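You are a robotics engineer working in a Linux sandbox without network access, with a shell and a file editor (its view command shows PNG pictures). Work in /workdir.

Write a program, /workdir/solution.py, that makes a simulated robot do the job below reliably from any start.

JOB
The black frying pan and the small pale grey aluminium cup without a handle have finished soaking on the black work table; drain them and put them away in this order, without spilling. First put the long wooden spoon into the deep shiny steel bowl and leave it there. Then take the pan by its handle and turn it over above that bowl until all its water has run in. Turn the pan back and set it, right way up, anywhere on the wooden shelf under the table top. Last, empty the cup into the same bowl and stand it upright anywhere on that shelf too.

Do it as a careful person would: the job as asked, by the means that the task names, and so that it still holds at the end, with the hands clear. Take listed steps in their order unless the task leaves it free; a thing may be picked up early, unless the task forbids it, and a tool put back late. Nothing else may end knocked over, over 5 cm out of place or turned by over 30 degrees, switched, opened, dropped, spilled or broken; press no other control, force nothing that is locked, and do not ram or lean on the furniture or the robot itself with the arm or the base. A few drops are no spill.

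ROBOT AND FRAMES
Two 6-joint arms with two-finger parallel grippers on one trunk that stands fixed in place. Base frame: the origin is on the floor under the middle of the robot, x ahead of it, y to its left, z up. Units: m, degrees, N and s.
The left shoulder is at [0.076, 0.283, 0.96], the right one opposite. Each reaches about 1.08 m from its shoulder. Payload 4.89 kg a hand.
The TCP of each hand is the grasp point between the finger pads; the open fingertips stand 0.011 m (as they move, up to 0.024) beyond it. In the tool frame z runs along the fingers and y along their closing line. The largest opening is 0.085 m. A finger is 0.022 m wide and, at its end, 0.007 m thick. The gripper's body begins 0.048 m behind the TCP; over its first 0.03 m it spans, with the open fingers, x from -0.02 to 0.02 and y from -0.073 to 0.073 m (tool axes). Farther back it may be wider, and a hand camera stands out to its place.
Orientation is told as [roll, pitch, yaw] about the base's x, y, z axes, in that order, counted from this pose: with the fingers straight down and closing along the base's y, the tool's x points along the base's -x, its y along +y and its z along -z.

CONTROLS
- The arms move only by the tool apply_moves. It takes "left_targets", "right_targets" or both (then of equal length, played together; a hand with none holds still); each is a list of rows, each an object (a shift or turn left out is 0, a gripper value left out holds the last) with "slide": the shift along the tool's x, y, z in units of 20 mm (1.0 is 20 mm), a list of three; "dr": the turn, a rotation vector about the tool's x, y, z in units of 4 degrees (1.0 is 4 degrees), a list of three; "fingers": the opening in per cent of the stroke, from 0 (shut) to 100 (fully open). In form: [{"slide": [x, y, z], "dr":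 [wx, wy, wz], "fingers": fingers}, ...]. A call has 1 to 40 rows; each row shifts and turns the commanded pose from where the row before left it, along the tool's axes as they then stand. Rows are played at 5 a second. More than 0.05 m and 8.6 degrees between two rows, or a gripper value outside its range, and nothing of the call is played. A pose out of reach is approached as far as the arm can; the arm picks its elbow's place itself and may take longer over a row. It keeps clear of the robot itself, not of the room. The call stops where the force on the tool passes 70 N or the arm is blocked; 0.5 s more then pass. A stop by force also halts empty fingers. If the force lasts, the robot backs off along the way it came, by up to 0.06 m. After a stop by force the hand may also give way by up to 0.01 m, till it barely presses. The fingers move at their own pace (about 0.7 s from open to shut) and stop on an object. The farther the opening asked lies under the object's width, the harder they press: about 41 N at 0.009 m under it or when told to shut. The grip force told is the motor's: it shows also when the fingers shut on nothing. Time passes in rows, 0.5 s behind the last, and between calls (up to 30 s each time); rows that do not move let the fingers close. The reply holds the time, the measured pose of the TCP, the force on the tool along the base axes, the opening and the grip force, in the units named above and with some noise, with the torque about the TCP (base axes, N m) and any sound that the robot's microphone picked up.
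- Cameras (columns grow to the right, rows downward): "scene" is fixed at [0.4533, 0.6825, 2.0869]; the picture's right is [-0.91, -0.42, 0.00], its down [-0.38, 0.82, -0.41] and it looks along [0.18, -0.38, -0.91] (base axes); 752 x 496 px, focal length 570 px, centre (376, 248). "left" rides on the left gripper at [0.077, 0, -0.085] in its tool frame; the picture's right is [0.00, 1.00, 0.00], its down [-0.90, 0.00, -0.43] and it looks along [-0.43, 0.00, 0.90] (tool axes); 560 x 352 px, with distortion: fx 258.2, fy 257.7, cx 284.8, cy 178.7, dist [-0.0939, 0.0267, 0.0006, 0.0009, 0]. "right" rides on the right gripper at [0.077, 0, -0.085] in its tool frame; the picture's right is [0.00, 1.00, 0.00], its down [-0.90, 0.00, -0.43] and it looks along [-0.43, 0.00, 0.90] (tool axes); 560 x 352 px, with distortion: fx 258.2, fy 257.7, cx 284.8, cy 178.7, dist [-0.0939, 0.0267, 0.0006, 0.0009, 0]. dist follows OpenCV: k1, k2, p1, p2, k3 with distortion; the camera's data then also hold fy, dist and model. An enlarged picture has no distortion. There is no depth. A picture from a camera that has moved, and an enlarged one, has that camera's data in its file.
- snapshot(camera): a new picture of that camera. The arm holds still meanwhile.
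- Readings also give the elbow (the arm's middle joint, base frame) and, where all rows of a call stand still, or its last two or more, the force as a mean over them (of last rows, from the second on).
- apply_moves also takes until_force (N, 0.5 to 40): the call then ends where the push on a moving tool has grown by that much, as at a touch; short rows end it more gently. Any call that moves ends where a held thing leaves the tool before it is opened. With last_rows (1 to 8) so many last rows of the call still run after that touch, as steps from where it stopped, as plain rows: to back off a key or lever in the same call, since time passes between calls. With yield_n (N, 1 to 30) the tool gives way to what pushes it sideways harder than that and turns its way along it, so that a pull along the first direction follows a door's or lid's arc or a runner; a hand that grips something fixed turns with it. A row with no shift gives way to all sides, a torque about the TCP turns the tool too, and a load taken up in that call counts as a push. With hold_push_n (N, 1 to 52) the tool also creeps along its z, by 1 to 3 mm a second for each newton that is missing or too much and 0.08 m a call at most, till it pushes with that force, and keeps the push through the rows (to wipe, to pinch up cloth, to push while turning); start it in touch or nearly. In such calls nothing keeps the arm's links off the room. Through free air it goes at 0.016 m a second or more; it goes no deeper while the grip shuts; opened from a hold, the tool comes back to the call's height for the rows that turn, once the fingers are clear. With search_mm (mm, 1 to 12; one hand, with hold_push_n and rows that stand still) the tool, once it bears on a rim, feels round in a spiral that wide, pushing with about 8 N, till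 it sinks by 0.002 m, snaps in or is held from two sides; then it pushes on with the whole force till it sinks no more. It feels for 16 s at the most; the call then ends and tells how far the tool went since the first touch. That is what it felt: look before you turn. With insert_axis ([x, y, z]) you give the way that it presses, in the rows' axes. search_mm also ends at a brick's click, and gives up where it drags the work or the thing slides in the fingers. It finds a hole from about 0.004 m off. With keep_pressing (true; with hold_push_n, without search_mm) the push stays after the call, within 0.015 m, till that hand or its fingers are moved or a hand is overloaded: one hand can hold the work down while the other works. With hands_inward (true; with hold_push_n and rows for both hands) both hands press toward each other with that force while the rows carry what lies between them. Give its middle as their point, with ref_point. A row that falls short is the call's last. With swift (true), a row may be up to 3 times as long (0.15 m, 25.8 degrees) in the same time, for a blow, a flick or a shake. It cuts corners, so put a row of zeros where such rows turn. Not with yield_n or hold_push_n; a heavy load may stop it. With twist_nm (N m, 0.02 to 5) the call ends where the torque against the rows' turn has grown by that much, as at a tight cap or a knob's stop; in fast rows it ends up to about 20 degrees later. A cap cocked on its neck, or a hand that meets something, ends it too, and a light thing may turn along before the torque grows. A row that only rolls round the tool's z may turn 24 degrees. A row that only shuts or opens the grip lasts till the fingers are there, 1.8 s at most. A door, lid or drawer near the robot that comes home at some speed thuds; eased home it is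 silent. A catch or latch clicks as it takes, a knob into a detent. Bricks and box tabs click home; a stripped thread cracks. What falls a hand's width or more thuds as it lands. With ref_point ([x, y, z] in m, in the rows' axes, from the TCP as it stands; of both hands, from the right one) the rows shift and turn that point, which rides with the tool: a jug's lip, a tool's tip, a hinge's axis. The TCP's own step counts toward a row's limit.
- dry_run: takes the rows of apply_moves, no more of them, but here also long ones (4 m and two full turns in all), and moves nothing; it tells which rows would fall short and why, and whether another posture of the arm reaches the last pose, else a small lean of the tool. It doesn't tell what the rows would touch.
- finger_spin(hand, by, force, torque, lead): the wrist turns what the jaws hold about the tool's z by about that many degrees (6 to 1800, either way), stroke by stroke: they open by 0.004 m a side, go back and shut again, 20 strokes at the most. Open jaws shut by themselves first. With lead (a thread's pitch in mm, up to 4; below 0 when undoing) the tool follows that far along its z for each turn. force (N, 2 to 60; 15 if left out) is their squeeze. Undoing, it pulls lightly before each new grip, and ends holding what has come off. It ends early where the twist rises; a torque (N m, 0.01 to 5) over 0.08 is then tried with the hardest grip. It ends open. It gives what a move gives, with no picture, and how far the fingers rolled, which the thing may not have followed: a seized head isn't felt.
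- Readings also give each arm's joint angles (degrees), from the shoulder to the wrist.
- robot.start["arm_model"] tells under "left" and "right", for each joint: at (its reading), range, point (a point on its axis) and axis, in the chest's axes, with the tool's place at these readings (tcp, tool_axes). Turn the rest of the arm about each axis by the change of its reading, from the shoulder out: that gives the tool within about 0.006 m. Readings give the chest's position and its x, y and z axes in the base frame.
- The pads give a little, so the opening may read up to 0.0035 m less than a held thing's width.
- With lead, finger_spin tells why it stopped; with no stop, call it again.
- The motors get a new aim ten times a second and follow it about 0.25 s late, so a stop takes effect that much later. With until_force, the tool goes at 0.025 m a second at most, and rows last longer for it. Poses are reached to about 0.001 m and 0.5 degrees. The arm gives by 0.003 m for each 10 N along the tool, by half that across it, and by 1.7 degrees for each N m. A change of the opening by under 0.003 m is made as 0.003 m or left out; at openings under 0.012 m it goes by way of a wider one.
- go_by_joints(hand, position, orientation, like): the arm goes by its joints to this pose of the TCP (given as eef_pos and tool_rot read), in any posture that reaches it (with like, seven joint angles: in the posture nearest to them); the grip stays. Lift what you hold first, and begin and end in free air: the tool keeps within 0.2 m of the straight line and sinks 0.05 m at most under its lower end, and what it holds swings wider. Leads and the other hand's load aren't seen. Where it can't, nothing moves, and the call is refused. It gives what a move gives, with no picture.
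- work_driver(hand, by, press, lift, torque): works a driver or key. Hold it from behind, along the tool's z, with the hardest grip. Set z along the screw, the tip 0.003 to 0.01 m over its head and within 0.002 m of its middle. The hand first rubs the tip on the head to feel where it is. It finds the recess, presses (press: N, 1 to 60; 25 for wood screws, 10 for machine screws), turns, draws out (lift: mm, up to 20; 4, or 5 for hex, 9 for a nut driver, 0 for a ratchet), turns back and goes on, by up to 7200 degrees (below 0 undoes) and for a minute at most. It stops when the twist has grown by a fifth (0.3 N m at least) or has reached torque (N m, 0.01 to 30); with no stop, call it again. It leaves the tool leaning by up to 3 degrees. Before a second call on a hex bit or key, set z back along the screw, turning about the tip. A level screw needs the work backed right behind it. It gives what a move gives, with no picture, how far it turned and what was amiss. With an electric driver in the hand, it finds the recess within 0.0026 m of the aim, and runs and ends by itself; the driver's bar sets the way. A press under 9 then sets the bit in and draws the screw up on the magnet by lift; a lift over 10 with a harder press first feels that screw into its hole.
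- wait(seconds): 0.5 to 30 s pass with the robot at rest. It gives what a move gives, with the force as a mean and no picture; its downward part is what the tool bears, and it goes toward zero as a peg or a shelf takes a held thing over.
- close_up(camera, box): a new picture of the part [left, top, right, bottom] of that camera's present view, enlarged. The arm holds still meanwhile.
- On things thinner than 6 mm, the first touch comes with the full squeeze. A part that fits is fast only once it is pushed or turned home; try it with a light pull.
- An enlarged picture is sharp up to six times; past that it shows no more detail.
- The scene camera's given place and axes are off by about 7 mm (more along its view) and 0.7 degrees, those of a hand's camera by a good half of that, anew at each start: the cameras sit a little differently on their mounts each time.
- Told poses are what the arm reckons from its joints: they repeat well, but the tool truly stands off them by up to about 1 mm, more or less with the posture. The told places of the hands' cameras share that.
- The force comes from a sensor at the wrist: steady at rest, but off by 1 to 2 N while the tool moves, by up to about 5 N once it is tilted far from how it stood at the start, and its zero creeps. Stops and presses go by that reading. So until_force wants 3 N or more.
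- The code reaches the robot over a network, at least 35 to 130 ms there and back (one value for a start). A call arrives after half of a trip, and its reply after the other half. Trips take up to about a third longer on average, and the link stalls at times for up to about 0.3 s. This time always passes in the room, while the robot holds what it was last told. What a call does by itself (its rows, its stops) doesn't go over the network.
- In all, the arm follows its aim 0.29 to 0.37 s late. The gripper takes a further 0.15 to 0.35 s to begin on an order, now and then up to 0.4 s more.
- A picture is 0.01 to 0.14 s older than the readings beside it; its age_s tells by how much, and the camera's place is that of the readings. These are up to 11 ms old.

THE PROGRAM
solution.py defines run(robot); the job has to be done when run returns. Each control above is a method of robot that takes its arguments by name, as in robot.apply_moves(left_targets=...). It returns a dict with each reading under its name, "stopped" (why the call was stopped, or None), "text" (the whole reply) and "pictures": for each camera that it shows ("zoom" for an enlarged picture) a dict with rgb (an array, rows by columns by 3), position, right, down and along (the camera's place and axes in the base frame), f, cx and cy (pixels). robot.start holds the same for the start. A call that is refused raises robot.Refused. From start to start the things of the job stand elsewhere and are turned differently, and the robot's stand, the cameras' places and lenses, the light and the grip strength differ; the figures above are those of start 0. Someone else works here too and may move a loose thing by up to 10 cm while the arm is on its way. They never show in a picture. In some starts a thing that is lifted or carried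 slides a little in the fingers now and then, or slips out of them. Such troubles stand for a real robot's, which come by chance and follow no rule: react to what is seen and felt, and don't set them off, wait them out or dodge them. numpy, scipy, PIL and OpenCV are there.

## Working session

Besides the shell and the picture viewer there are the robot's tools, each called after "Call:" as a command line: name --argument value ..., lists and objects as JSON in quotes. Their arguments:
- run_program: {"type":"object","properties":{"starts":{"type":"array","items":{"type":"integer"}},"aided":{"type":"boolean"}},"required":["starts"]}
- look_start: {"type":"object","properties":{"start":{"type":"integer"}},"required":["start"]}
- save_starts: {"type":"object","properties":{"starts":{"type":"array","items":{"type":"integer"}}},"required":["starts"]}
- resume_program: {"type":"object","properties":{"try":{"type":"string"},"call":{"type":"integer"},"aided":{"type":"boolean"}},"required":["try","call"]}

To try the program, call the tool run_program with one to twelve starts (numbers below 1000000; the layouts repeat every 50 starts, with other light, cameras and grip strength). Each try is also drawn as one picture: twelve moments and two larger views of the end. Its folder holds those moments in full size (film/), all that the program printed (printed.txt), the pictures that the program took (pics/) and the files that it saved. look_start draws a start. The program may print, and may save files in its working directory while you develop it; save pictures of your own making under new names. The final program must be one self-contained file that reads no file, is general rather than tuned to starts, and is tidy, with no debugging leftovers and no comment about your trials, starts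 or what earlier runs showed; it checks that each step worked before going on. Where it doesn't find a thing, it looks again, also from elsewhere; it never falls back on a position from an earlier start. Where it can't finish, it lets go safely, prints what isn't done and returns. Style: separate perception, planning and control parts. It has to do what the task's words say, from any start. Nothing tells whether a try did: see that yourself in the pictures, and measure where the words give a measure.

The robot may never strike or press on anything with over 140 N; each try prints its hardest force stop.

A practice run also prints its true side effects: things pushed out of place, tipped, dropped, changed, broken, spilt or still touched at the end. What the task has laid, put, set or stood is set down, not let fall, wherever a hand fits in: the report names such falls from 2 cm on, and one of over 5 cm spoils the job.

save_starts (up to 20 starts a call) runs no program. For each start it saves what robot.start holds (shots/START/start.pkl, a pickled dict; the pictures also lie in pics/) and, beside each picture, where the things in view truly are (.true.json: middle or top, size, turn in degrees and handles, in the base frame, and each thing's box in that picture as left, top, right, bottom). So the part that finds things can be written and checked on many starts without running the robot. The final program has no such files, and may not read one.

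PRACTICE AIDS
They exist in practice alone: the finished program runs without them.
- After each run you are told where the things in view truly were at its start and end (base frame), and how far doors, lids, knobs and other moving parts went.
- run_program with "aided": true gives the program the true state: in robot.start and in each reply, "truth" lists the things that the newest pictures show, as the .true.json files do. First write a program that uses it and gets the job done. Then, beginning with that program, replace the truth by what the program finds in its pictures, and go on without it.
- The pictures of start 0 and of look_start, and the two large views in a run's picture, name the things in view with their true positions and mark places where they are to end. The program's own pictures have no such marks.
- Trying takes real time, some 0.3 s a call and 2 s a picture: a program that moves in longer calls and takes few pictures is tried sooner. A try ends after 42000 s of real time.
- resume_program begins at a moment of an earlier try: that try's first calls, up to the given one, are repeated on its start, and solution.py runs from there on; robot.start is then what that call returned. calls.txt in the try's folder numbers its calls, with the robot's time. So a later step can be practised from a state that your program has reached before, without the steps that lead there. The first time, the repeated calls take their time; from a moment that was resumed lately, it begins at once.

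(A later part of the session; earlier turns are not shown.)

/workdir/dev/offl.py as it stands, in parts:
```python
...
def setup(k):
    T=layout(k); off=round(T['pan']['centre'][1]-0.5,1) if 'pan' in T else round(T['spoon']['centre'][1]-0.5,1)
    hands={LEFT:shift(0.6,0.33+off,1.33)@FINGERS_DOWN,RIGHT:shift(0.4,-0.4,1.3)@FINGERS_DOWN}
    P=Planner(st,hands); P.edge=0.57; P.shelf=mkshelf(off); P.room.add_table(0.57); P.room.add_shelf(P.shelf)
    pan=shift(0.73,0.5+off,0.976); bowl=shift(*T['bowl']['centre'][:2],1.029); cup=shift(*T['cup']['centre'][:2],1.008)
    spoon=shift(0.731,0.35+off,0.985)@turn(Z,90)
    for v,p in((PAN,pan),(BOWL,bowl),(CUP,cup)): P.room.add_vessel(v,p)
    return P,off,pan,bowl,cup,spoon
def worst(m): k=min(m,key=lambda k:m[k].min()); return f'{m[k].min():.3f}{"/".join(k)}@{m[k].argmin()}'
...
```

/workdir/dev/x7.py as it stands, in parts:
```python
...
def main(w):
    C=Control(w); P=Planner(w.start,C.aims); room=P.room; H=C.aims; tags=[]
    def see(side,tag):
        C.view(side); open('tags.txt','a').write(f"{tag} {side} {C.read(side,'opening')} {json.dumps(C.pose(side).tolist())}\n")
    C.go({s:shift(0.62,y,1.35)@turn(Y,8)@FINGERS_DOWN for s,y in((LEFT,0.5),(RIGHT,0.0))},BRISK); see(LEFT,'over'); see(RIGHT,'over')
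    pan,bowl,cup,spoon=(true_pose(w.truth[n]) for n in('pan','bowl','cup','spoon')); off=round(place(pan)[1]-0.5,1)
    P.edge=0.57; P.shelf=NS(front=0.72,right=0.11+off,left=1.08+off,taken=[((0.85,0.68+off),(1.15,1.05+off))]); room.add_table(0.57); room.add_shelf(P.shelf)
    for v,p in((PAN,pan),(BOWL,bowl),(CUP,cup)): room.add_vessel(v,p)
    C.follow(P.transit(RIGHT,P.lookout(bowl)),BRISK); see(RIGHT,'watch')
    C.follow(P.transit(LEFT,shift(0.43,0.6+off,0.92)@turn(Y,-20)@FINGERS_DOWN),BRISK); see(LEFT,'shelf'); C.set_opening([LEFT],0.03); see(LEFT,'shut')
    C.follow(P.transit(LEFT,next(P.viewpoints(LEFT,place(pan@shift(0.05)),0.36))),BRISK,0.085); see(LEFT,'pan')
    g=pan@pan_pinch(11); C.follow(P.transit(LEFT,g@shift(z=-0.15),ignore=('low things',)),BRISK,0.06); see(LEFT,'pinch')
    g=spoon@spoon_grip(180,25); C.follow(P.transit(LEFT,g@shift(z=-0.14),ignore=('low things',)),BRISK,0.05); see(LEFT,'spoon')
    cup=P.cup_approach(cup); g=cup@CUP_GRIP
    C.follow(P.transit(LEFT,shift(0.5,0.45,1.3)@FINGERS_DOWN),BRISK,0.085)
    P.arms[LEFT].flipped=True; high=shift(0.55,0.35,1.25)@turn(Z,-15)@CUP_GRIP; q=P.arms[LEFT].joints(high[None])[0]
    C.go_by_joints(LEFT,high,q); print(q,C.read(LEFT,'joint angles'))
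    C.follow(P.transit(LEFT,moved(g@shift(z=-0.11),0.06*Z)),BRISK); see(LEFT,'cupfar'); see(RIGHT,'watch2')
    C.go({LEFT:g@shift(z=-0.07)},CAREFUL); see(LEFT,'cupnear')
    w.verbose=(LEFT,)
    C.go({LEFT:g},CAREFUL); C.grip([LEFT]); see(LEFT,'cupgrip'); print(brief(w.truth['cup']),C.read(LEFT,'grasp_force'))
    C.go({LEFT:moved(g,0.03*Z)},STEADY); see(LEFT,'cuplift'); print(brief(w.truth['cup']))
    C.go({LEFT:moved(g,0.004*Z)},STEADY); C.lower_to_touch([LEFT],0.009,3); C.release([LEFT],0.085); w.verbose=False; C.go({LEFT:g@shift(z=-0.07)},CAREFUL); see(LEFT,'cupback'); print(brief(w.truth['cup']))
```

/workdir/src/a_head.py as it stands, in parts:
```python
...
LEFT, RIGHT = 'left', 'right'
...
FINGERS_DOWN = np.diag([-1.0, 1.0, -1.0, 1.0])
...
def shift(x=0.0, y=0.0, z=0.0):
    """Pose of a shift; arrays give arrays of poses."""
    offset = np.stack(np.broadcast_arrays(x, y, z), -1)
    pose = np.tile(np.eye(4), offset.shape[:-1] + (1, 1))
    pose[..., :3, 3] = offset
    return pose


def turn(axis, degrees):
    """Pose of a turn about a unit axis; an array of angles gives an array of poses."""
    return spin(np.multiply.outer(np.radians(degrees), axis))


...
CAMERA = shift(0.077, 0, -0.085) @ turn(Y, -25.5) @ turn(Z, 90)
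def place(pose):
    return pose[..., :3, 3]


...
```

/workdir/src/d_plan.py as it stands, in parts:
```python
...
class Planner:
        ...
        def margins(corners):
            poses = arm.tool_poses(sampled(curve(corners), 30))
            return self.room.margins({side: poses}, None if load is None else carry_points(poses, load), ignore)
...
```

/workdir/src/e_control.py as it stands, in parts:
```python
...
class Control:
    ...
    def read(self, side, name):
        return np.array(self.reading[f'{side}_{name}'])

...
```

```bash
cd /workdir; cat > /tmp/o1.py <<'EOF'
import sys; sys.argv=['x','']
exec(open('/workdir/dev/offl.py').read())
P,off,pan,bowl,cup,spoon=setup(0)
for x,z,pitch in ((0.62,1.35,8),(0.58,1.33,4),(0.56,1.33,0),(0.56,1.36,0),(0.52,1.36,-5),(0.55,1.30,0)):
  for yl,yr in((0.5,0.0),(0.5,-0.05),(0.45,-0.05)):
    m=P.room.margins({LEFT:(shift(x,yl,z)@turn(Y,pitch)@FINGERS_DOWN)[None],RIGHT:(shift(x,yr,z)@turn(Y,pitch)@FINGERS_DOWN)[None]})
    cam=shift(x,yl,z)@turn(Y,pitch)@FINGERS_DOWN@CAMERA
    print(x,z,pitch,yl,yr,worst(m),[round(float(m[s,'joints'][0]),3) for s in (LEFT,RIGHT)],place(cam),cam[:3,2])
EOF
OMP_NUM_THREADS=1 python3 /tmp/o1.py; ls runs | tail -20
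```

```text
0.62 1.35 8 0.5 0.0 -0.020right/joints@0 [0.019, -0.02] [0.556 0.5   1.445] [ 0.301  0.    -0.954]
0.62 1.35 8 0.5 -0.05 -0.020right/joints@0 [0.019, -0.02] [0.556 0.5   1.445] [ 0.301  0.    -0.954]
0.62 1.35 8 0.45 -0.05 -0.020right/joints@0 [0.023, -0.02] [0.556 0.45  1.445] [ 0.301  0.    -0.954]
0.58 1.33 4 0.5 0.0 -0.020right/joints@0 [0.073, -0.02] [0.509 0.5   1.42 ] [ 0.367  0.    -0.93 ]
0.58 1.33 4 0.5 -0.05 -0.020right/joints@0 [0.073, -0.02] [0.509 0.5   1.42 ] [ 0.367  0.    -0.93 ]
0.58 1.33 4 0.45 -0.05 -0.020right/joints@0 [0.075, -0.02] [0.509 0.45  1.42 ] [ 0.367  0.    -0.93 ]
0.56 1.33 0 0.5 0.0 -0.006right/joints@0 [0.09, -0.006] [0.483 0.5   1.415] [ 0.431  0.    -0.903]
0.56 1.33 0 0.5 -0.05 0.034right/joints@0 [0.09, 0.034] [0.483 0.5   1.415] [ 0.431  0.    -0.903]
0.56 1.33 0 0.45 -0.05 0.034right/joints@0 [0.092, 0.034] [0.483 0.45  1.415] [ 0.431  0.    -0.903]
0.56 1.36 0 0.5 0.0 -0.020right/joints@0 [0.073, -0.02] [0.483 0.5   1.445] [ 0.431  0.    -0.903]
0.56 1.36 0 0.5 -0.05 -0.020right/joints@0 [0.073, -0.02] [0.483 0.5   1.445] [ 0.431  0.    -0.903]
0.56 1.36 0 0.45 -0.05 -0.020right/joints@0 [0.075, -0.02] [0.483 0.45  1.445] [ 0.431  0.    -0.903]
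0.52 1.36 -5 0.5 0.0 0.023right/joints@0 [0.097, 0.023] [0.436 0.5   1.438] [ 0.508  0.    -0.862]
0.52 1.36 -5 0.5 -0.05 0.048right/joints@0 [0.097, 0.048] [0.436 0.5   1.438] [ 0.508  0.    -0.862]
0.52 1.36 -5 0.45 -0.05 0.048right/joints@0 [0.099, 0.048] [0.436 0.45  1.438] [ 0.508  0.    -0.862]
0.55 1.3 0 0.5 0.0 0.041right/joints@0 [0.108, 0.041] [0.473 0.5   1.385] [ 0.431  0.    -0.903]
0.55 1.3 0 0.5 -0.05 0.061right/joints@0 [0.108, 0.061] [0.473 0.5   1.385] [ 0.431  0.    -0.903]
0.55 1.3 0 0.45 -0.05 0.061right/joints@0 [0.109, 0.061] [0.473 0.45  1.385] [ 0.431  0.    -0.903]
016_start200
016_start50
017_start0
018_start10
018_start150
018_start2
018_start200
018_start50
019_start101
019_start103
019_start105
019_start108
019_start110
019_start113
019_start117
019_start122
019_start129
019_start132
019_start133
019_start135
```

View /workdir/start0/pics/000_scene.png

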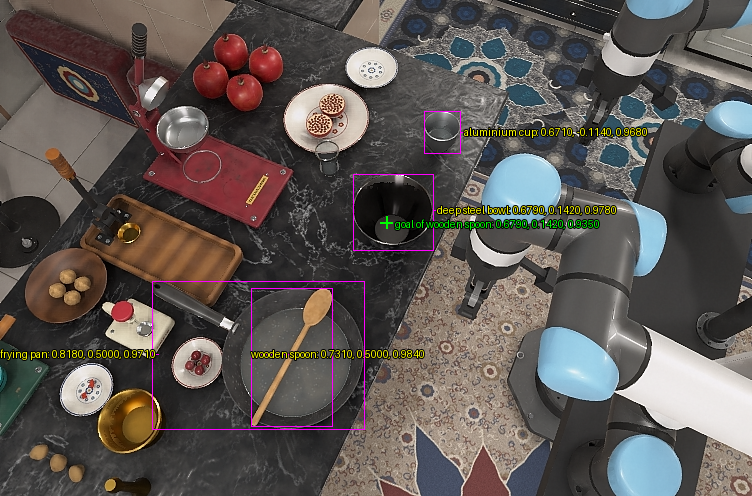

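```bash
cd /workdir; sed -i 's/C.go({s:shift(0.62,y,1.35)@turn(Y,8)@FINGERS_DOWN for s,y in((LEFT,0.5),(RIGHT,0.0))},BRISK)/C.go({s:shift(0.55,y,1.3)@FINGERS_DOWN for s,y in((LEFT,0.5),(RIGHT,-0.03))},BRISK)/' dev/x7.py; grep -c "0.55,y,1.3" dev/x7.py; ./mk.sh src/a_head.py src/c_model.py src/d_plan.py src/e_control.py dev/base.py dev/x7.py; cat runs/019_start101/printed.txt; cat runs/019_start101/calls.txt | cut -c1-300
```

```text
1
TROUBLE the left arm fell short of its goal
1 2.3 s apply_moves
```

Call:
run_program --starts '[101,103,105,108,110,113,117,122,129,132,133,135]' --aided true

```text
start 101: the program ran to its end; ended at 62 s after 32 calls; force stops 0; side effects: none; picture: runs/020_start101/film.png
truly, at the start (base frame, m): wooden spoon middle [0.731, 0.5, 0.984], turned -90.0 degrees; deep steel bowl middle [0.708, 0.163, 0.978], turned -46.0 degrees; frying pan middle [0.818, 0.5, 0.971], turned 0.0 degrees; aluminium cup middle [0.748, -0.147, 0.968], turned -124.0 degrees
truly, at the end (base frame, m): wooden spoon middle [0.731, 0.5, 0.984], turned -90.0 degrees; deep steel bowl middle [0.708, 0.163, 0.978], turned -46.0 degrees; frying pan middle [0.818, 0.5, 0.971], turned 0.0 degrees; aluminium cup middle [0.749, -0.147, 0.968], turned -123.0 degrees; side plate middle [0.92, -0.255, 0.937], turned -90.0 degrees; pomegranate half middle [0.95, -0.094, 0.947], turned -90.0 degrees; tea glass middle [0.88, 0.06, 0.969], turned -90.0 degrees; pomegranate plate middle [0.95, -0.06, 0.939], turned -90.0 degrees; pomegranate half middle [0.95, -0.026, 0.947], turned -90.0 degrees
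truly, parts that move: cherry stoner plunger slides from 0 (shut) to 22 (open) mm: -0 at the start, -0 to -0 on the way, -0 at the end
[-29.268 -18.443 108.535 -20.423 -47.605 -14.16 ] [-29.4 -18.5   0.  108.6 -20.3 -47.2 -14.2]
  #23 apply t=49.6 real=4/2.6 | l F[-3.1, 4.5, 3.0] T[-0.06, 0.29, -0.55] o85.2 
  #24 apply t=51.5 real=4/1.9 | l F[-2.6, 4.1, 3.2] T[-0.03, 0.32, -0.5] o69.2 
cup c[0.748, -0.147, 0.968] yaw-124.0 tilt0 z[0.928, 1.008] hNone 36.5
  #26 apply t=54.2 real=6/2.7 | l F[-2.7, 4.4, 1.6] T[-0.05, 0.35, -0.54] o69.2 
cup c[0.748, -0.147, 0.998] yaw-124.0 tilt0 z[0.958, 1.038] hNone
  #28 apply t=56.9 real=6/2.7 | l F[-2.9, 4.5, 1.8] T[-0.04, 0.35, -0.54] o69.2 
  #29 apply t=58.2 real=3/1.3 | l F[-2.8, 4.2, 3.7] T[-0.05, 0.41, -0.48] o69.2 stopped in row 3 (left hand): the force on the tool changed by as much as was asked; the commanded pose now lies on the row's line, as far along as the tool got
  #30 apply t=59.5 real=2/1.3 | l F[-2.8, 4.3, 3.7] T[-0.04, 0.39, -0.51] o85.2 
cup c[0.749, -0.147, 0.968] yaw-123.0 tilt0 z[0.928, 1.008] hNone

start 103: the program ran to its end; ended at 61 s after 32 calls; force stops 0; side effects: none; picture: runs/020_start103/film.png
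truly, at the start (base frame, m): wooden spoon middle [0.731, 0.5, 0.984], turned -90.0 degrees; deep steel bowl middle [0.717, 0.196, 0.978], turned 155.0 degrees; frying pan middle [0.818, 0.5, 0.971], turned 0.0 degrees; aluminium cup middle [0.657, -0.13, 0.968], turned 71.0 degrees
truly, at the end (base frame, m): wooden spoon middle [0.731, 0.5, 0.984], turned -90.0 degrees; deep steel bowl middle [0.717, 0.196, 0.978], turned 155.0 degrees; frying pan middle [0.818, 0.5, 0.971], turned 0.0 degrees; aluminium cup middle [0.658, -0.131, 0.968], turned 70.0 degrees; tea glass middle [0.88, 0.06, 0.969], turned -90.0 degrees; side plate middle [0.92, -0.255, 0.937], turned -90.0 degrees; pomegranate half middle [0.95, -0.094, 0.947], turned -90.0 degrees; pomegranate plate middle [0.95, -0.06, 0.939], turned -90.0 degrees; pomegranate half middle [0.95, -0.026, 0.947], turned -90.0 degrees
truly, parts that move: cherry stoner plunger slides from 0 (shut) to 22 (open) mm: -0 at the start, -0 to -0 on the way, -0 at the end
[-29.261 -18.49  108.585 -20.418 -47.612 -14.156] [-29.4 -18.4   0.  108.5 -20.5 -47.5 -14.3]
  #23 apply t=48.7 real=4/2.6 | l F[-0.4, -0.8, 0.6] T[-0.03, 0.1, 0.02] o85.2 
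  #24 apply t=50.9 real=4/2.2 | l F[-0.5, -0.5, 0.3] T[-0.06, 0.06, 0.01] o72.9 
cup c[0.657, -0.131, 0.968] yaw70.0 tilt0 z[0.928, 1.009] hNone 36.5
  #26 apply t=53.5 real=6/2.6 | l F[-1.3, -0.8, -1.6] T[-0.03, -0.04, 0.01] o72.9 
cup c[0.658, -0.131, 0.998] yaw70.0 tilt0 z[0.958, 1.039] hNone
  #28 apply t=56.1 real=6/2.6 | l F[0.1, -1.1, -1.0] T[-0.02, 0.1, 0.06] o72.9 
  #29 apply t=57.4 real=3/1.3 | l F[0.1, -0.5, 1.1] T[-0.08, 0.05, -0.02] o72.9 stopped in row 3 (left hand): the force on the tool changed by as much as was asked; the commanded pose now lies on the row's line, as far along as the tool got
  #30 apply t=58.8 real=3/1.4 | l F[-0.2, -0.5, 0.6] T[-0.02, 0.09, -0.03] o85.2 
cup c[0.658, -0.131, 0.968] yaw70.0 tilt0 z[0.928, 1.008] hNone

start 105: the program ran to its end; ended at 63 s after 32 calls; force stops 0; side effects: none; picture: runs/020_start105/film.png
truly, at the start (base frame, m): wooden spoon middle [0.731, 0.6, 0.984], turned -90.0 degrees; deep steel bowl middle [0.718, 0.218, 0.978], turned 104.0 degrees; frying pan middle [0.818, 0.6, 0.971], turned 0.0 degrees; aluminium cup middle [0.615, 0.044, 0.968], turned -175.0 degrees
truly, at the end (base frame, m): wooden spoon middle [0.731, 0.6, 0.984], turned -90.0 degrees; deep steel bowl middle [0.718, 0.218, 0.978], turned 104.0 degrees; frying pan middle [0.818, 0.6, 0.971], turned 0.0 degrees; aluminium cup middle [0.616, 0.044, 0.968], turned -173.0 degrees; tea glass middle [0.88, 0.16, 0.969], turned -90.0 degrees; pomegranate half middle [0.95, 0.074, 0.947], turned -90.0 degrees; pomegranate plate middle [0.95, 0.04, 0.939], turned -90.0 degrees; pomegranate half middle [0.95, 0.006, 0.947], turned -90.0 degrees; side plate middle [0.92, -0.155, 0.937], turned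 -90.0 degrees
truly, parts that move: cherry stoner plunger slides from 0 (shut) to 22 (open) mm: -0 at the start, -0 to -0 on the way, -0 at the end
[-29.215 -18.434 108.502 -20.43  -47.655 -14.134] [-29.2 -18.6   0.  108.7 -20.3 -47.8 -13.9]
  #23 apply t=49.8 real=4/2.7 | l F[-1.2, 1.0, -0.3] T[-0.15, -0.1, -0.13] o85.3 
  #24 apply t=51.8 real=4/2.0 | l F[-0.7, 0.8, -0.5] T[-0.13, -0.09, -0.11] o70.8 
cup c[0.615, 0.045, 0.968] yaw-174.0 tilt0 z[0.928, 1.008] hNone 36.5
  #26 apply t=54.5 real=6/2.7 | l F[-1.1, 1.0, -2.3] T[-0.18, -0.15, -0.16] o70.8 
cup c[0.615, 0.045, 0.998] yaw-174.0 tilt0 z[0.958, 1.038] hNone
  #28 apply t=57.2 real=6/2.7 | l F[-0.6, 1.2, -0.8] T[-0.14, 0.07, -0.16] o70.8 
  #29 apply t=58.6 real=3/1.4 | l F[-0.6, 1.0, 0.5] T[-0.1, -0.01, -0.14] o70.8 stopped in row 3 (left hand): the force on the tool changed by as much as was asked; the commanded pose now lies on the row's line, as far along as the tool got
  #30 apply t=60.2 real=3/1.6 | l F[-0.4, 1.4, 0.2] T[-0.16, 0.01, -0.19] o85.3 
cup c[0.616, 0.044, 0.968] yaw-173.0 tilt0 z[0.928, 1.008] hNone

start 108: the program ran to its end; ended at 63 s after 32 calls; force stops 0; side effects: none; picture: runs/020_start108/film.png
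truly, at the start (base frame, m): wooden spoon middle [0.731, 0.5, 0.984], turned -90.0 degrees; deep steel bowl middle [0.644, 0.202, 0.978], turned 170.0 degrees; frying pan middle [0.818, 0.5, 0.971], turned 0.0 degrees; aluminium cup middle [0.68, -0.151, 0.968], turned 76.0 degrees
truly, at the end (base frame, m): wooden spoon middle [0.731, 0.5, 0.984], turned -90.0 degrees; deep steel bowl middle [0.644, 0.202, 0.978], turned 170.0 degrees; frying pan middle [0.818, 0.5, 0.971], turned 0.0 degrees; aluminium cup middle [0.681, -0.151, 0.968], turned 76.0 degrees; side plate middle [0.92, -0.255, 0.937], turned -90.0 degrees; tea glass middle [0.88, 0.06, 0.969], turned -90.0 degrees; pomegranate half middle [0.95, -0.094, 0.947], turned -90.0 degrees; pomegranate plate middle [0.95, -0.06, 0.939], turned -90.0 degrees; pomegranate half middle [0.95, -0.026, 0.947], turned -90.0 degrees
truly, parts that move: cherry stoner plunger slides from 0 (shut) to 22 (open) mm: -0 at the start, -0 to -0 on the way, -0 at the end
[-29.228 -18.465 108.571 -20.396 -47.643 -14.141] [-29.6 -18.5   0.  108.6 -20.4 -47.2 -14.4]
  #23 apply t=50.3 real=4/2.7 | l F[2.7, 1.2, -2.8] T[-0.21, -0.3, -0.23] o85.1 
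  #24 apply t=52.5 real=4/2.2 | l F[3.2, 0.8, -2.6] T[-0.18, -0.27, -0.21] o73.3 
cup c[0.68, -0.151, 0.968] yaw76.0 tilt0 z[0.928, 1.008] hNone 42.7
  #26 apply t=55.2 real=7/2.7 | l F[3.0, 1.0, -4.4] T[-0.2, -0.31, -0.22] o73.3 
cup c[0.68, -0.151, 0.999] yaw76.0 tilt0 z[0.958, 1.039] hNone
  #28 apply t=57.9 real=7/2.7 | l F[3.0, 1.3, -3.4] T[-0.19, -0.17, -0.25] o73.3 
  #29 apply t=59.3 real=4/1.4 | l F[3.1, 1.0, -1.7] T[-0.18, -0.23, -0.19] o73.3 stopped in row 3 (left hand): the force on the tool changed by as much as was asked; the commanded pose now lies on the row's line, as far along as the tool got
  #30 apply t=60.6 real=3/1.3 | l F[3.0, 1.1, -2.0] T[-0.18, -0.19, -0.22] o85.1 
cup c[0.681, -0.151, 0.968] yaw76.0 tilt0 z[0.928, 1.008] hNone

start 110: the program ran to its end; ended at 60 s after 32 calls; force stops 0; side effects: none; picture: runs/020_start110/film.png
truly, at the start (base frame, m): wooden spoon middle [0.731, 0.5, 0.984], turned -90.0 degrees; deep steel bowl middle [0.723, 0.116, 0.978], turned -163.0 degrees; frying pan middle [0.818, 0.5, 0.971], turned 0.0 degrees; work table shelf top [1.0, 0.59, 0.425], turned -90.0 degrees; aluminium cup middle [0.685, -0.183, 0.968], turned 173.0 degrees
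truly, at the end (base frame, m): wooden spoon middle [0.731, 0.5, 0.984], turned -90.0 degrees; deep steel bowl middle [0.723, 0.116, 0.978], turned -163.0 degrees; frying pan middle [0.818, 0.5, 0.971], turned 0.0 degrees; work table shelf top [1.0, 0.59, 0.425], turned -90.0 degrees; aluminium cup middle [0.686, -0.184, 0.968], turned 173.0 degrees; side plate middle [0.92, -0.255, 0.937], turned -90.0 degrees; pomegranate half middle [0.95, -0.094, 0.947], turned -90.0 degrees; tea glass middle [0.88, 0.06, 0.969], turned -90.0 degrees; pomegranate plate middle [0.95, -0.06, 0.939], turned -90.0 degrees; pomegranate half middle [0.95, -0.026, 0.947], turned -90.0 degrees
truly, parts that move: cherry stoner plunger slides from 0 (shut) to 22 (open) mm: -0 at the start, -0 to -0 on the way, -0 at the end
[-29.281 -18.504 108.516 -20.507 -47.593 -14.166] [-29.3 -18.5   0.  108.7 -20.1 -47.3 -13.9]
  #23 apply t=48.4 real=4/2.5 | l F[0.2, -1.1, -1.6] T[0.13, -0.15, -0.02] o85.2 
  #24 apply t=50.2 real=4/1.8 | l F[-0.1, -1.2, -1.1] T[0.15, -0.08, 0.03] o73.9 
cup c[0.685, -0.184, 0.968] yaw173.0 tilt0 z[0.928, 1.008] hNone 31.8
  #26 apply t=52.7 real=6/2.5 | l F[0.5, -1.6, -3.5] T[0.14, -0.2, 0.03] o73.9 
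cup c[0.685, -0.183, 0.998] yaw173.0 tilt0 z[0.958, 1.039] hNone
  #28 apply t=55.2 real=7/2.5 | l F[0.8, -1.0, -2.0] T[0.17, 0.01, -0.02] o73.9 
  #29 apply t=56.5 real=4/1.3 | l F[1.0, -1.5, -0.2] T[0.16, -0.04, 0.04] o73.9 stopped in row 3 (left hand): the force on the tool changed by as much as was asked; the commanded pose now lies on the row's line, as far along as the tool got
  #30 apply t=57.8 real=3/1.3 | l F[1.0, -1.3, -0.8] T[0.15, 0.0, 0.01] o84.7 
cup c[0.686, -0.184, 0.968] yaw173.0 tilt0 z[0.928, 1.008] hNone

start 113: the program ran to its end; ended at 65 s after 32 calls; force stops 0; side effects: none; picture: runs/020_start113/film.png
truly, at the start (base frame, m): wooden spoon middle [0.731, 0.5, 0.984], turned -90.0 degrees; deep steel bowl middle [0.749, 0.221, 0.978], turned -164.0 degrees; frying pan middle [0.818, 0.5, 0.971], turned 0.0 degrees; aluminium cup middle [0.761, 0.004, 0.968], turned -74.0 degrees
truly, at the end (base frame, m): wooden spoon middle [0.731, 0.5, 0.984], turned -90.0 degrees; deep steel bowl middle [0.749, 0.221, 0.978], turned -164.0 degrees; frying pan middle [0.818, 0.5, 0.971], turned 0.0 degrees; aluminium cup middle [0.762, 0.004, 0.968], turned -73.0 degrees; tea glass middle [0.88, 0.06, 0.969], turned -90.0 degrees; pomegranate half middle [0.95, -0.026, 0.947], turned -90.0 degrees; pomegranate plate middle [0.95, -0.06, 0.939], turned -90.0 degrees; pomegranate half middle [0.95, -0.094, 0.947], turned -90.0 degrees; side plate middle [0.92, -0.255, 0.937], turned -90.0 degrees
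truly, parts that move: cherry stoner plunger slides from 0 (shut) to 22 (open) mm: -0 at the start, -0 to -0 on the way, -0 at the end
[-29.246 -18.433 108.501 -20.44  -47.626 -14.149] [-29.2 -18.4   0.  108.4 -20.6 -47.7 -14.3]
  #23 apply t=51.5 real=5/2.8 | l F[-2.2, 1.4, -1.0] T[0.01, -0.24, -0.28] o85.3 
  #24 apply t=53.5 real=5/2.0 | l F[-2.1, 1.3, -0.9] T[0.02, -0.22, -0.3] o71.3 
cup c[0.761, 0.004, 0.968] yaw-74.0 tilt0 z[0.928, 1.008] hNone 31.6
  #26 apply t=56.2 real=7/2.7 | l F[-2.0, 1.4, -2.6] T[0.0, -0.23, -0.29] o71.3 
cup c[0.762, 0.004, 0.998] yaw-74.0 tilt0 z[0.958, 1.038] hNone
  #28 apply t=59.0 real=5/2.8 | l F[-1.9, 1.3, -2.2] T[0.01, -0.2, -0.29] o71.3 
  #29 apply t=60.4 real=2/1.4 | l F[-2.1, 0.8, -0.8] T[-0.02, -0.27, -0.27] o70.8 stopped in row 3 (left hand): the force on the tool changed by as much as was asked; the commanded pose now lies on the row's line, as far along as the tool got
  #30 apply t=61.8 real=2/1.4 | l F[-2.2, 1.5, -1.1] T[0.0, -0.24, -0.31] o84.7 
cup c[0.762, 0.004, 0.968] yaw-73.0 tilt0 z[0.928, 1.008] hNone

start 117: the program ran to its end; ended at 63 s after 32 calls; force stops 0; side effects: none; picture: runs/020_start117/film.png
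truly, at the start (base frame, m): wooden spoon middle [0.731, 0.5, 0.984], turned -90.0 degrees; deep steel bowl middle [0.722, 0.181, 0.978], turned -82.0 degrees; frying pan middle [0.818, 0.5, 0.971], turned 0.0 degrees; aluminium cup middle [0.739, -0.163, 0.968], turned 153.0 degrees
truly, at the end (base frame, m): wooden spoon middle [0.731, 0.5, 0.984], turned -90.0 degrees; deep steel bowl middle [0.722, 0.181, 0.978], turned -82.0 degrees; frying pan middle [0.818, 0.5, 0.971], turned 0.0 degrees; aluminium cup middle [0.74, -0.163, 0.968], turned 153.0 degrees; side plate middle [0.92, -0.255, 0.937], turned -90.0 degrees; pomegranate half middle [0.95, -0.094, 0.947], turned -90.0 degrees; tea glass middle [0.88, 0.06, 0.969], turned -90.0 degrees; pomegranate plate middle [0.95, -0.06, 0.939], turned -90.0 degrees; pomegranate half middle [0.95, -0.026, 0.947], turned -90.0 degrees
truly, parts that move: cherry stoner plunger slides from 0 (shut) to 22 (open) mm: -0 at the start, -0 to -0 on the way, -0 at the end
[-29.238 -18.448 108.557 -20.397 -47.634 -14.145] [-29.5 -18.6   0.  108.8 -20.  -47.3 -14.1]
  #23 apply t=49.9 real=5/2.6 | l F[-1.4, 0.3, 3.2] T[0.07, 0.4, 0.02] o84.7 
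  #24 apply t=51.9 real=5/2.0 | l F[-1.0, 0.0, 2.8] T[0.12, 0.32, 0.08] o70.0 
cup c[0.739, -0.163, 0.968] yaw153.0 tilt0 z[0.928, 1.009] hNone 38.6
  #26 apply t=54.6 real=7/2.7 | l F[-0.4, -0.3, 1.0] T[0.08, 0.37, 0.07] o70.0 
cup c[0.74, -0.163, 0.999] yaw153.0 tilt0 z[0.958, 1.039] hNone
  #28 apply t=57.2 real=6/2.6 | l F[-0.3, 0.2, 1.5] T[0.07, 0.43, 0.01] o70.0 
  #29 apply t=58.6 real=3/1.4 | l F[-0.6, 0.2, 3.9] T[0.12, 0.41, 0.02] o70.0 stopped in row 3 (left hand): the force on the tool changed by as much as was asked; the commanded pose now lies on the row's line, as far along as the tool got
  #30 apply t=60.2 real=3/1.6 | l F[-0.5, -0.2, 3.5] T[0.1, 0.47, 0.08] o84.7 
cup c[0.74, -0.163, 0.968] yaw153.0 tilt0 z[0.928, 1.008] hNone

start 122: the program ran to its end; ended at 60 s after 32 calls; force stops 0; side effects: none; picture: runs/020_start122/film.png
truly, at the start (base frame, m): wooden spoon middle [0.731, 0.5, 0.984], turned -90.0 degrees; deep steel bowl middle [0.708, 0.21, 0.978], turned -116.0 degrees; frying pan middle [0.818, 0.5, 0.971], turned 0.0 degrees; aluminium cup middle [0.637, -0.063, 0.968], turned -86.0 degrees
truly, at the end (base frame, m): wooden spoon middle [0.731, 0.5, 0.984], turned -90.0 degrees; deep steel bowl middle [0.708, 0.21, 0.978], turned -116.0 degrees; frying pan middle [0.818, 0.5, 0.971], turned 0.0 degrees; aluminium cup middle [0.639, -0.062, 0.968], turned -85.0 degrees; tea glass middle [0.88, 0.06, 0.969], turned -90.0 degrees; pomegranate half middle [0.95, -0.026, 0.947], turned -90.0 degrees; pomegranate plate middle [0.95, -0.06, 0.939], turned -90.0 degrees; pomegranate half middle [0.95, -0.094, 0.947], turned -90.0 degrees; side plate middle [0.92, -0.255, 0.937], turned -90.0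 degrees
truly, parts that move: cherry stoner plunger slides from 0 (shut) to 22 (open) mm: -0 at the start, -0 to -0 on the way, -0 at the end; nutcracker lever turns from 0 (shut) to 80 (open) degrees: 0 at the start, 0 to 0 on the way, 0 at the end
[-29.26  -18.46  108.52  -20.453 -47.613 -14.156] [-29.3 -18.6   0.  108.7 -20.2 -47.5 -14.1]
  #23 apply t=48.2 real=5/2.6 | l F[-1.8, 0.5, 3.6] T[0.14, 0.51, -0.02] o85.3 
  #24 apply t=50.0 real=4/1.8 | l F[-2.0, 1.0, 3.6] T[0.12, 0.49, -0.06] o71.3 
cup c[0.638, -0.062, 0.968] yaw-85.0 tilt0 z[0.928, 1.008] hNone 24.6
  #26 apply t=52.6 real=6/2.6 | l F[-1.3, 1.0, 2.2] T[0.14, 0.54, -0.11] o71.3 
cup c[0.638, -0.062, 0.998] yaw-85.0 tilt0 z[0.958, 1.038] hNone
  #28 apply t=55.1 real=6/2.5 | l F[-1.2, 0.9, 2.4] T[0.15, 0.57, -0.09] o71.3 
  #29 apply t=56.5 real=3/1.4 | l F[-1.7, 0.8, 3.6] T[0.13, 0.47, -0.06] o71.3 stopped in row 3 (left hand): the force on the tool changed by as much as was asked; the commanded pose now lies on the row's line, as far along as the tool got
  #30 apply t=57.8 real=2/1.3 | l F[-1.6, 0.8, 3.8] T[0.15, 0.54, -0.06] o85.3 
cup c[0.639, -0.062, 0.968] yaw-85.0 tilt0 z[0.928, 1.008] hNone

start 129: the program ran to its end; ended at 61 s after 32 calls; force stops 0; side effects: none; picture: runs/020_start129/film.png
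truly, at the start (base frame, m): wooden spoon middle [0.731, 0.5, 0.984], turned -90.0 degrees; deep steel bowl middle [0.656, 0.235, 0.978], turned -1.0 degrees; frying pan middle [0.818, 0.5, 0.971], turned 0.0 degrees; aluminium cup middle [0.742, 0.073, 0.968], turned 21.0 degrees
truly, at the end (base frame, m): wooden spoon middle [0.731, 0.5, 0.984], turned -90.0 degrees; deep steel bowl middle [0.656, 0.235, 0.978], turned -1.0 degrees; frying pan middle [0.818, 0.5, 0.971], turned 0.0 degrees; aluminium cup middle [0.743, 0.073, 0.968], turned 21.0 degrees; tea glass middle [0.88, 0.06, 0.969], turned -90.0 degrees; pomegranate half middle [0.95, -0.026, 0.947], turned -90.0 degrees; pomegranate plate middle [0.95, -0.06, 0.939], turned -90.0 degrees; pomegranate half middle [0.95, -0.094, 0.947], turned -90.0 degrees; side plate middle [0.92, -0.255, 0.937], turned -90.0 degrees
truly, parts that move: cherry stoner plunger slides from 0 (shut) to 22 (open) mm: -0 at the start, -0 to -0 on the way, -0 at the end
[-29.287 -18.444 108.491 -20.474 -47.588 -14.169] [-29.2 -18.5   0.  108.7 -20.1 -47.6 -14. ]
  #23 apply t=48.5 real=5/2.5 | l F[-0.7, -1.2, -1.7] T[0.07, -0.26, 0.22] o84.7 
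  #24 apply t=50.6 real=5/2.1 | l F[-1.3, -1.4, -1.4] T[0.07, -0.23, 0.24] o72.5 
cup c[0.742, 0.073, 0.968] yaw21.0 tilt0 z[0.928, 1.008] hNone 40.9
  #26 apply t=53.2 real=6/2.6 | l F[-0.8, -1.3, -3.9] T[0.1, -0.36, 0.21] o72.5 
cup c[0.742, 0.073, 0.998] yaw21.0 tilt0 z[0.958, 1.039] hNone
  #28 apply t=55.8 real=6/2.6 | l F[-0.4, -1.4, -3.0] T[0.08, -0.22, 0.27] o72.5 
  #29 apply t=57.1 real=3/1.3 | l F[-0.6, -1.4, -1.4] T[0.07, -0.28, 0.26] o72.5 stopped in row 3 (left hand): the force on the tool changed by as much as was asked; the commanded pose now lies on the row's line, as far along as the tool got
  #30 apply t=58.8 real=3/1.7 | l F[-0.8, -1.5, -1.7] T[0.07, -0.26, 0.26] o85.2 
cup c[0.743, 0.073, 0.968] yaw21.0 tilt0 z[0.928, 1.008] hNone

start 132: the program ran to its end; ended at 61 s after 32 calls; force stops 0; side effects: none; picture: runs/020_start132/film.png
truly, at the start (base frame, m): wooden spoon middle [0.731, 0.7, 0.984], turned -90.0 degrees; deep steel bowl middle [0.79, 0.426, 0.978], turned 76.0 degrees; frying pan middle [0.818, 0.7, 0.971], turned 0.0 degrees; aluminium cup middle [0.666, 0.182, 0.968], turned 175.0 degrees
truly, at the end (base frame, m): wooden spoon middle [0.731, 0.7, 0.984], turned -90.0 degrees; deep steel bowl middle [0.79, 0.426, 0.978], turned 76.0 degrees; frying pan middle [0.818, 0.7, 0.971], turned 0.0 degrees; aluminium cup middle [0.667, 0.183, 0.968], turned 175.0 degrees; tea glass middle [0.88, 0.26, 0.969], turned -90.0 degrees; pomegranate half middle [0.95, 0.174, 0.947], turned -90.0 degrees; pomegranate plate middle [0.95, 0.14, 0.939], turned -90.0 degrees; pomegranate half middle [0.95, 0.106, 0.947], turned -90.0 degrees; side plate middle [0.92, -0.055, 0.937], turned -90.0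 degrees
truly, parts that move: cherry stoner plunger slides from 0 (shut) to 22 (open) mm: -0 at the start, -0 to -0 on the way, -0 at the end
[-29.232 -18.451 108.542 -20.413 -47.639 -14.142] [-29.2 -18.4   0.  108.4 -20.6 -47.8 -14.2]
  #23 apply t=48.5 real=5/2.6 | l F[-1.3, -1.2, 0.1] T[0.03, 0.0, 0.15] o85.1 
  #24 apply t=50.5 real=5/2.0 | l F[-1.9, -1.1, 0.0] T[0.03, -0.05, 0.15] o73.6 
cup c[0.666, 0.182, 0.968] yaw175.0 tilt0 z[0.928, 1.008] hNone 43.4
  #26 apply t=53.0 real=6/2.5 | l F[-1.3, -0.4, -1.9] T[0.01, -0.08, 0.05] o73.6 
cup c[0.666, 0.183, 0.999] yaw175.0 tilt0 z[0.959, 1.039] hNone
  #28 apply t=55.6 real=6/2.6 | l F[-1.2, -1.0, -0.3] T[0.04, 0.15, 0.12] o73.6 
  #29 apply t=57.0 real=3/1.4 | l F[-0.7, -1.4, 1.2] T[0.04, 0.07, 0.19] o73.6 stopped in row 3 (left hand): the force on the tool changed by as much as was asked; the commanded pose now lies on the row's line, as far along as the tool got
  #30 apply t=58.2 real=2/1.2 | l F[-0.7, -1.1, 1.0] T[0.03, 0.15, 0.16] o85.1 
cup c[0.667, 0.183, 0.968] yaw175.0 tilt0 z[0.928, 1.008] hNone

start 133: the program ran to its end; ended at 60 s after 32 calls; force stops 0; side effects: none; picture: runs/020_start133/film.png
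truly, at the start (base frame, m): wooden spoon middle [0.731, 0.6, 0.984], turned -90.0 degrees; deep steel bowl middle [0.77, 0.3, 0.978], turned -90.0 degrees; frying pan middle [0.818, 0.6, 0.971], turned 0.0 degrees; aluminium cup middle [0.624, 0.327, 0.968], turned 99.0 degrees
truly, at the end (base frame, m): wooden spoon middle [0.731, 0.6, 0.984], turned -90.0 degrees; deep steel bowl middle [0.77, 0.3, 0.978], turned -90.0 degrees; frying pan middle [0.818, 0.6, 0.971], turned 0.0 degrees; aluminium cup middle [0.625, 0.327, 0.968], turned 99.0 degrees; tea glass middle [0.88, 0.16, 0.969], turned -90.0 degrees
truly, parts that move: cherry stoner plunger slides from 0 (shut) to 22 (open) mm: -0 at the start, -0 to -0 on the way, -0 at the end
[-29.268 -18.48  108.545 -20.451 -47.606 -14.16 ] [-29.3 -18.5   0.  108.5 -20.3 -47.6 -14. ]
  #23 apply t=47.6 real=4/2.5 | l F[-3.3, 0.5, -2.4] T[0.0, -0.41, -0.12] o85.1 
  #24 apply t=49.6 real=5/2.0 | l F[-2.4, 0.2, -2.8] T[-0.03, -0.45, -0.09] o73.1 
cup c[0.624, 0.327, 0.968] yaw99.0 tilt0 z[0.928, 1.009] hNone 23.4
  #26 apply t=52.2 real=6/2.6 | l F[-2.7, -0.1, -5.0] T[0.03, -0.53, -0.06] o73.1 
cup c[0.624, 0.327, 0.999] yaw99.0 tilt0 z[0.958, 1.039] hNone
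  #28 apply t=54.7 real=5/2.5 | l F[-2.7, 0.6, -4.0] T[0.0, -0.39, -0.11] o73.1 
  #29 apply t=56.0 real=3/1.3 | l F[-2.0, 0.8, -3.1] T[-0.02, -0.47, -0.12] o73.1 stopped in row 3 (left hand): the force on the tool changed by as much as was asked; the commanded pose now lies on the row's line, as far along as the tool got
  #30 apply t=57.2 real=2/1.2 | l F[-2.5, 0.4, -2.7] T[0.0, -0.43, -0.09] o85.1 
cup c[0.625, 0.327, 0.968] yaw99.0 tilt0 z[0.928, 1.008] hNone

start 135: the program ran to its end; ended at 64 s after 32 calls; force stops 0; side effects: none; picture: runs/020_start135/film.png
truly, at the start (base frame, m): wooden spoon middle [0.731, 0.5, 0.984], turned -90.0 degrees; deep steel bowl middle [0.676, 0.153, 0.978], turned -78.0 degrees; frying pan middle [0.818, 0.5, 0.971], turned 0.0 degrees; aluminium cup middle [0.77, -0.01, 0.968], turned -178.0 degrees
truly, at the end (base frame, m): wooden spoon middle [0.731, 0.5, 0.984], turned -90.0 degrees; deep steel bowl middle [0.676, 0.153, 0.978], turned -78.0 degrees; frying pan middle [0.818, 0.5, 0.971], turned 0.0 degrees; aluminium cup middle [0.771, -0.01, 0.968], turned -178.0 degrees; tea glass middle [0.88, 0.06, 0.969], turned -90.0 degrees; pomegranate half middle [0.95, -0.026, 0.947], turned -90.0 degrees; pomegranate plate middle [0.95, -0.06, 0.939], turned -90.0 degrees; pomegranate half middle [0.95, -0.094, 0.947], turned -90.0 degrees; side plate middle [0.92, -0.255, 0.937], turned -90.0 degrees
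truly, parts that move: cherry stoner plunger slides from 0 (shut) to 22 (open) mm: -0 at the start, -0 to -0 on the way, -0 at the end
[-29.264 -18.475 108.571 -20.418 -47.609 -14.158] [-29.6 -18.5   0.  108.6 -20.4 -47.1 -14.3]
  #23 apply t=50.5 real=5/2.7 | l F[0.3, 0.2, -0.1] T[0.08, 0.01, -0.01] o85.3 
  #24 apply t=52.8 real=5/2.3 | l F[0.4, 0.3, 0.0] T[0.1, 0.02, -0.05] o73.2 
cup c[0.77, -0.01, 0.968] yaw-178.0 tilt0 z[0.928, 1.008] hNone 24.0
  #26 apply t=55.5 real=6/2.7 | l F[0.9, 0.7, -1.3] T[0.05, 0.07, -0.1] o73.2 
cup c[0.77, -0.01, 0.998] yaw-178.0 tilt0 z[0.958, 1.039] hNone
  #28 apply t=58.2 real=5/2.7 | l F[0.9, 0.6, -0.9] T[0.06, 0.14, -0.06] o73.2 
  #29 apply t=59.6 real=4/1.4 | l F[0.7, 0.5, 1.2] T[0.08, 0.09, -0.03] o73.2 stopped in row 3 (left hand): the force on the tool changed by as much as was asked; the commanded pose now lies on the row's line, as far along as the tool got
  #30 apply t=61.4 real=3/1.8 | l F[0.8, 0.5, 0.8] T[0.04, 0.15, -0.03] o85.3 
cup c[0.771, -0.01, 0.968] yaw-178.0 tilt0 z[0.928, 1.008] hNone
```

```bash
cd /workdir; ls runs/020_start101/pics | grep png | tr '\n' ' '; cut -d' ' -f1-3 runs/020_start101/tags.txt | tr '\n' ';'; cat mont.py; python3 mont.py v/s1.jpg 3 1680 $(ls runs/020_start101/pics/*.png | tail -n +4 | head -9)
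```

```text
000_left.png 000_right.png 000_scene.png 002_left.png 003_right.png 006_right.png 008_left.png 011_left.png 013_left.png 016_left.png 019_left.png 024_left.png 025_right.png 028_left.png 031_left.png 034_left.png 040_left.png over left 0.0852;over right 0.0852;watch right 0.0852;shelf left 0.0852;shut left 0.0304;pan left 0.0852;pinch left 0.0605;spoon left 0.0504;cupfar left 0.0852;watch2 right 0.0852;cupnear left 0.0852;cupgrip left 0.0692;cuplift left 0.0692;cupback left 0.0852;import sys,cv2,numpy as np,os
def mont(files,out,cols=3,w=640):
    ims=[]
    for f in files:
        im=cv2.imread(f); h=int(w*0.66); s=min(w/im.shape[1],h/im.shape[0]); im=cv2.resize(im,None,fx=s,fy=s,interpolation=cv2.INTER_AREA if s<1 else cv2.INTER_CUBIC)
        c=np.zeros((h,w,3),np.uint8); c[:im.shape[0],:im.shape[1]]=im[:h,:w]
        cv2.putText(c,'/'.join(f.split('/')[-3::2])[-32:],(4,16),0,0.5,(0,255,255),1); ims.append(c)
    while len(ims)%cols: ims.append(ims[0]*0)
    cv2.imwrite(out,np.vstack([np.hstack(ims[i:i+cols]) for i in range(0,len(ims),cols)]),[1,88])
if __name__=='__main__': mont(sys.argv[4:],sys.argv[1],int(sys.argv[2]),int(sys.argv[3]))
```

View /workdir/v/s1.jpg

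```text
read_image /workdir/v/s1.jpg failed: ret.returncode=1, ret.stderr=b'convert: the picture is 5040x3324 pixels; each side may be at most 4096\n'
```

```bash
cd /workdir; python3 mont.py v/s1.jpg 3 560 $(ls runs/020_start101/pics/*.png | tail -n +4 | head -12)
```

```text
(no output)
```

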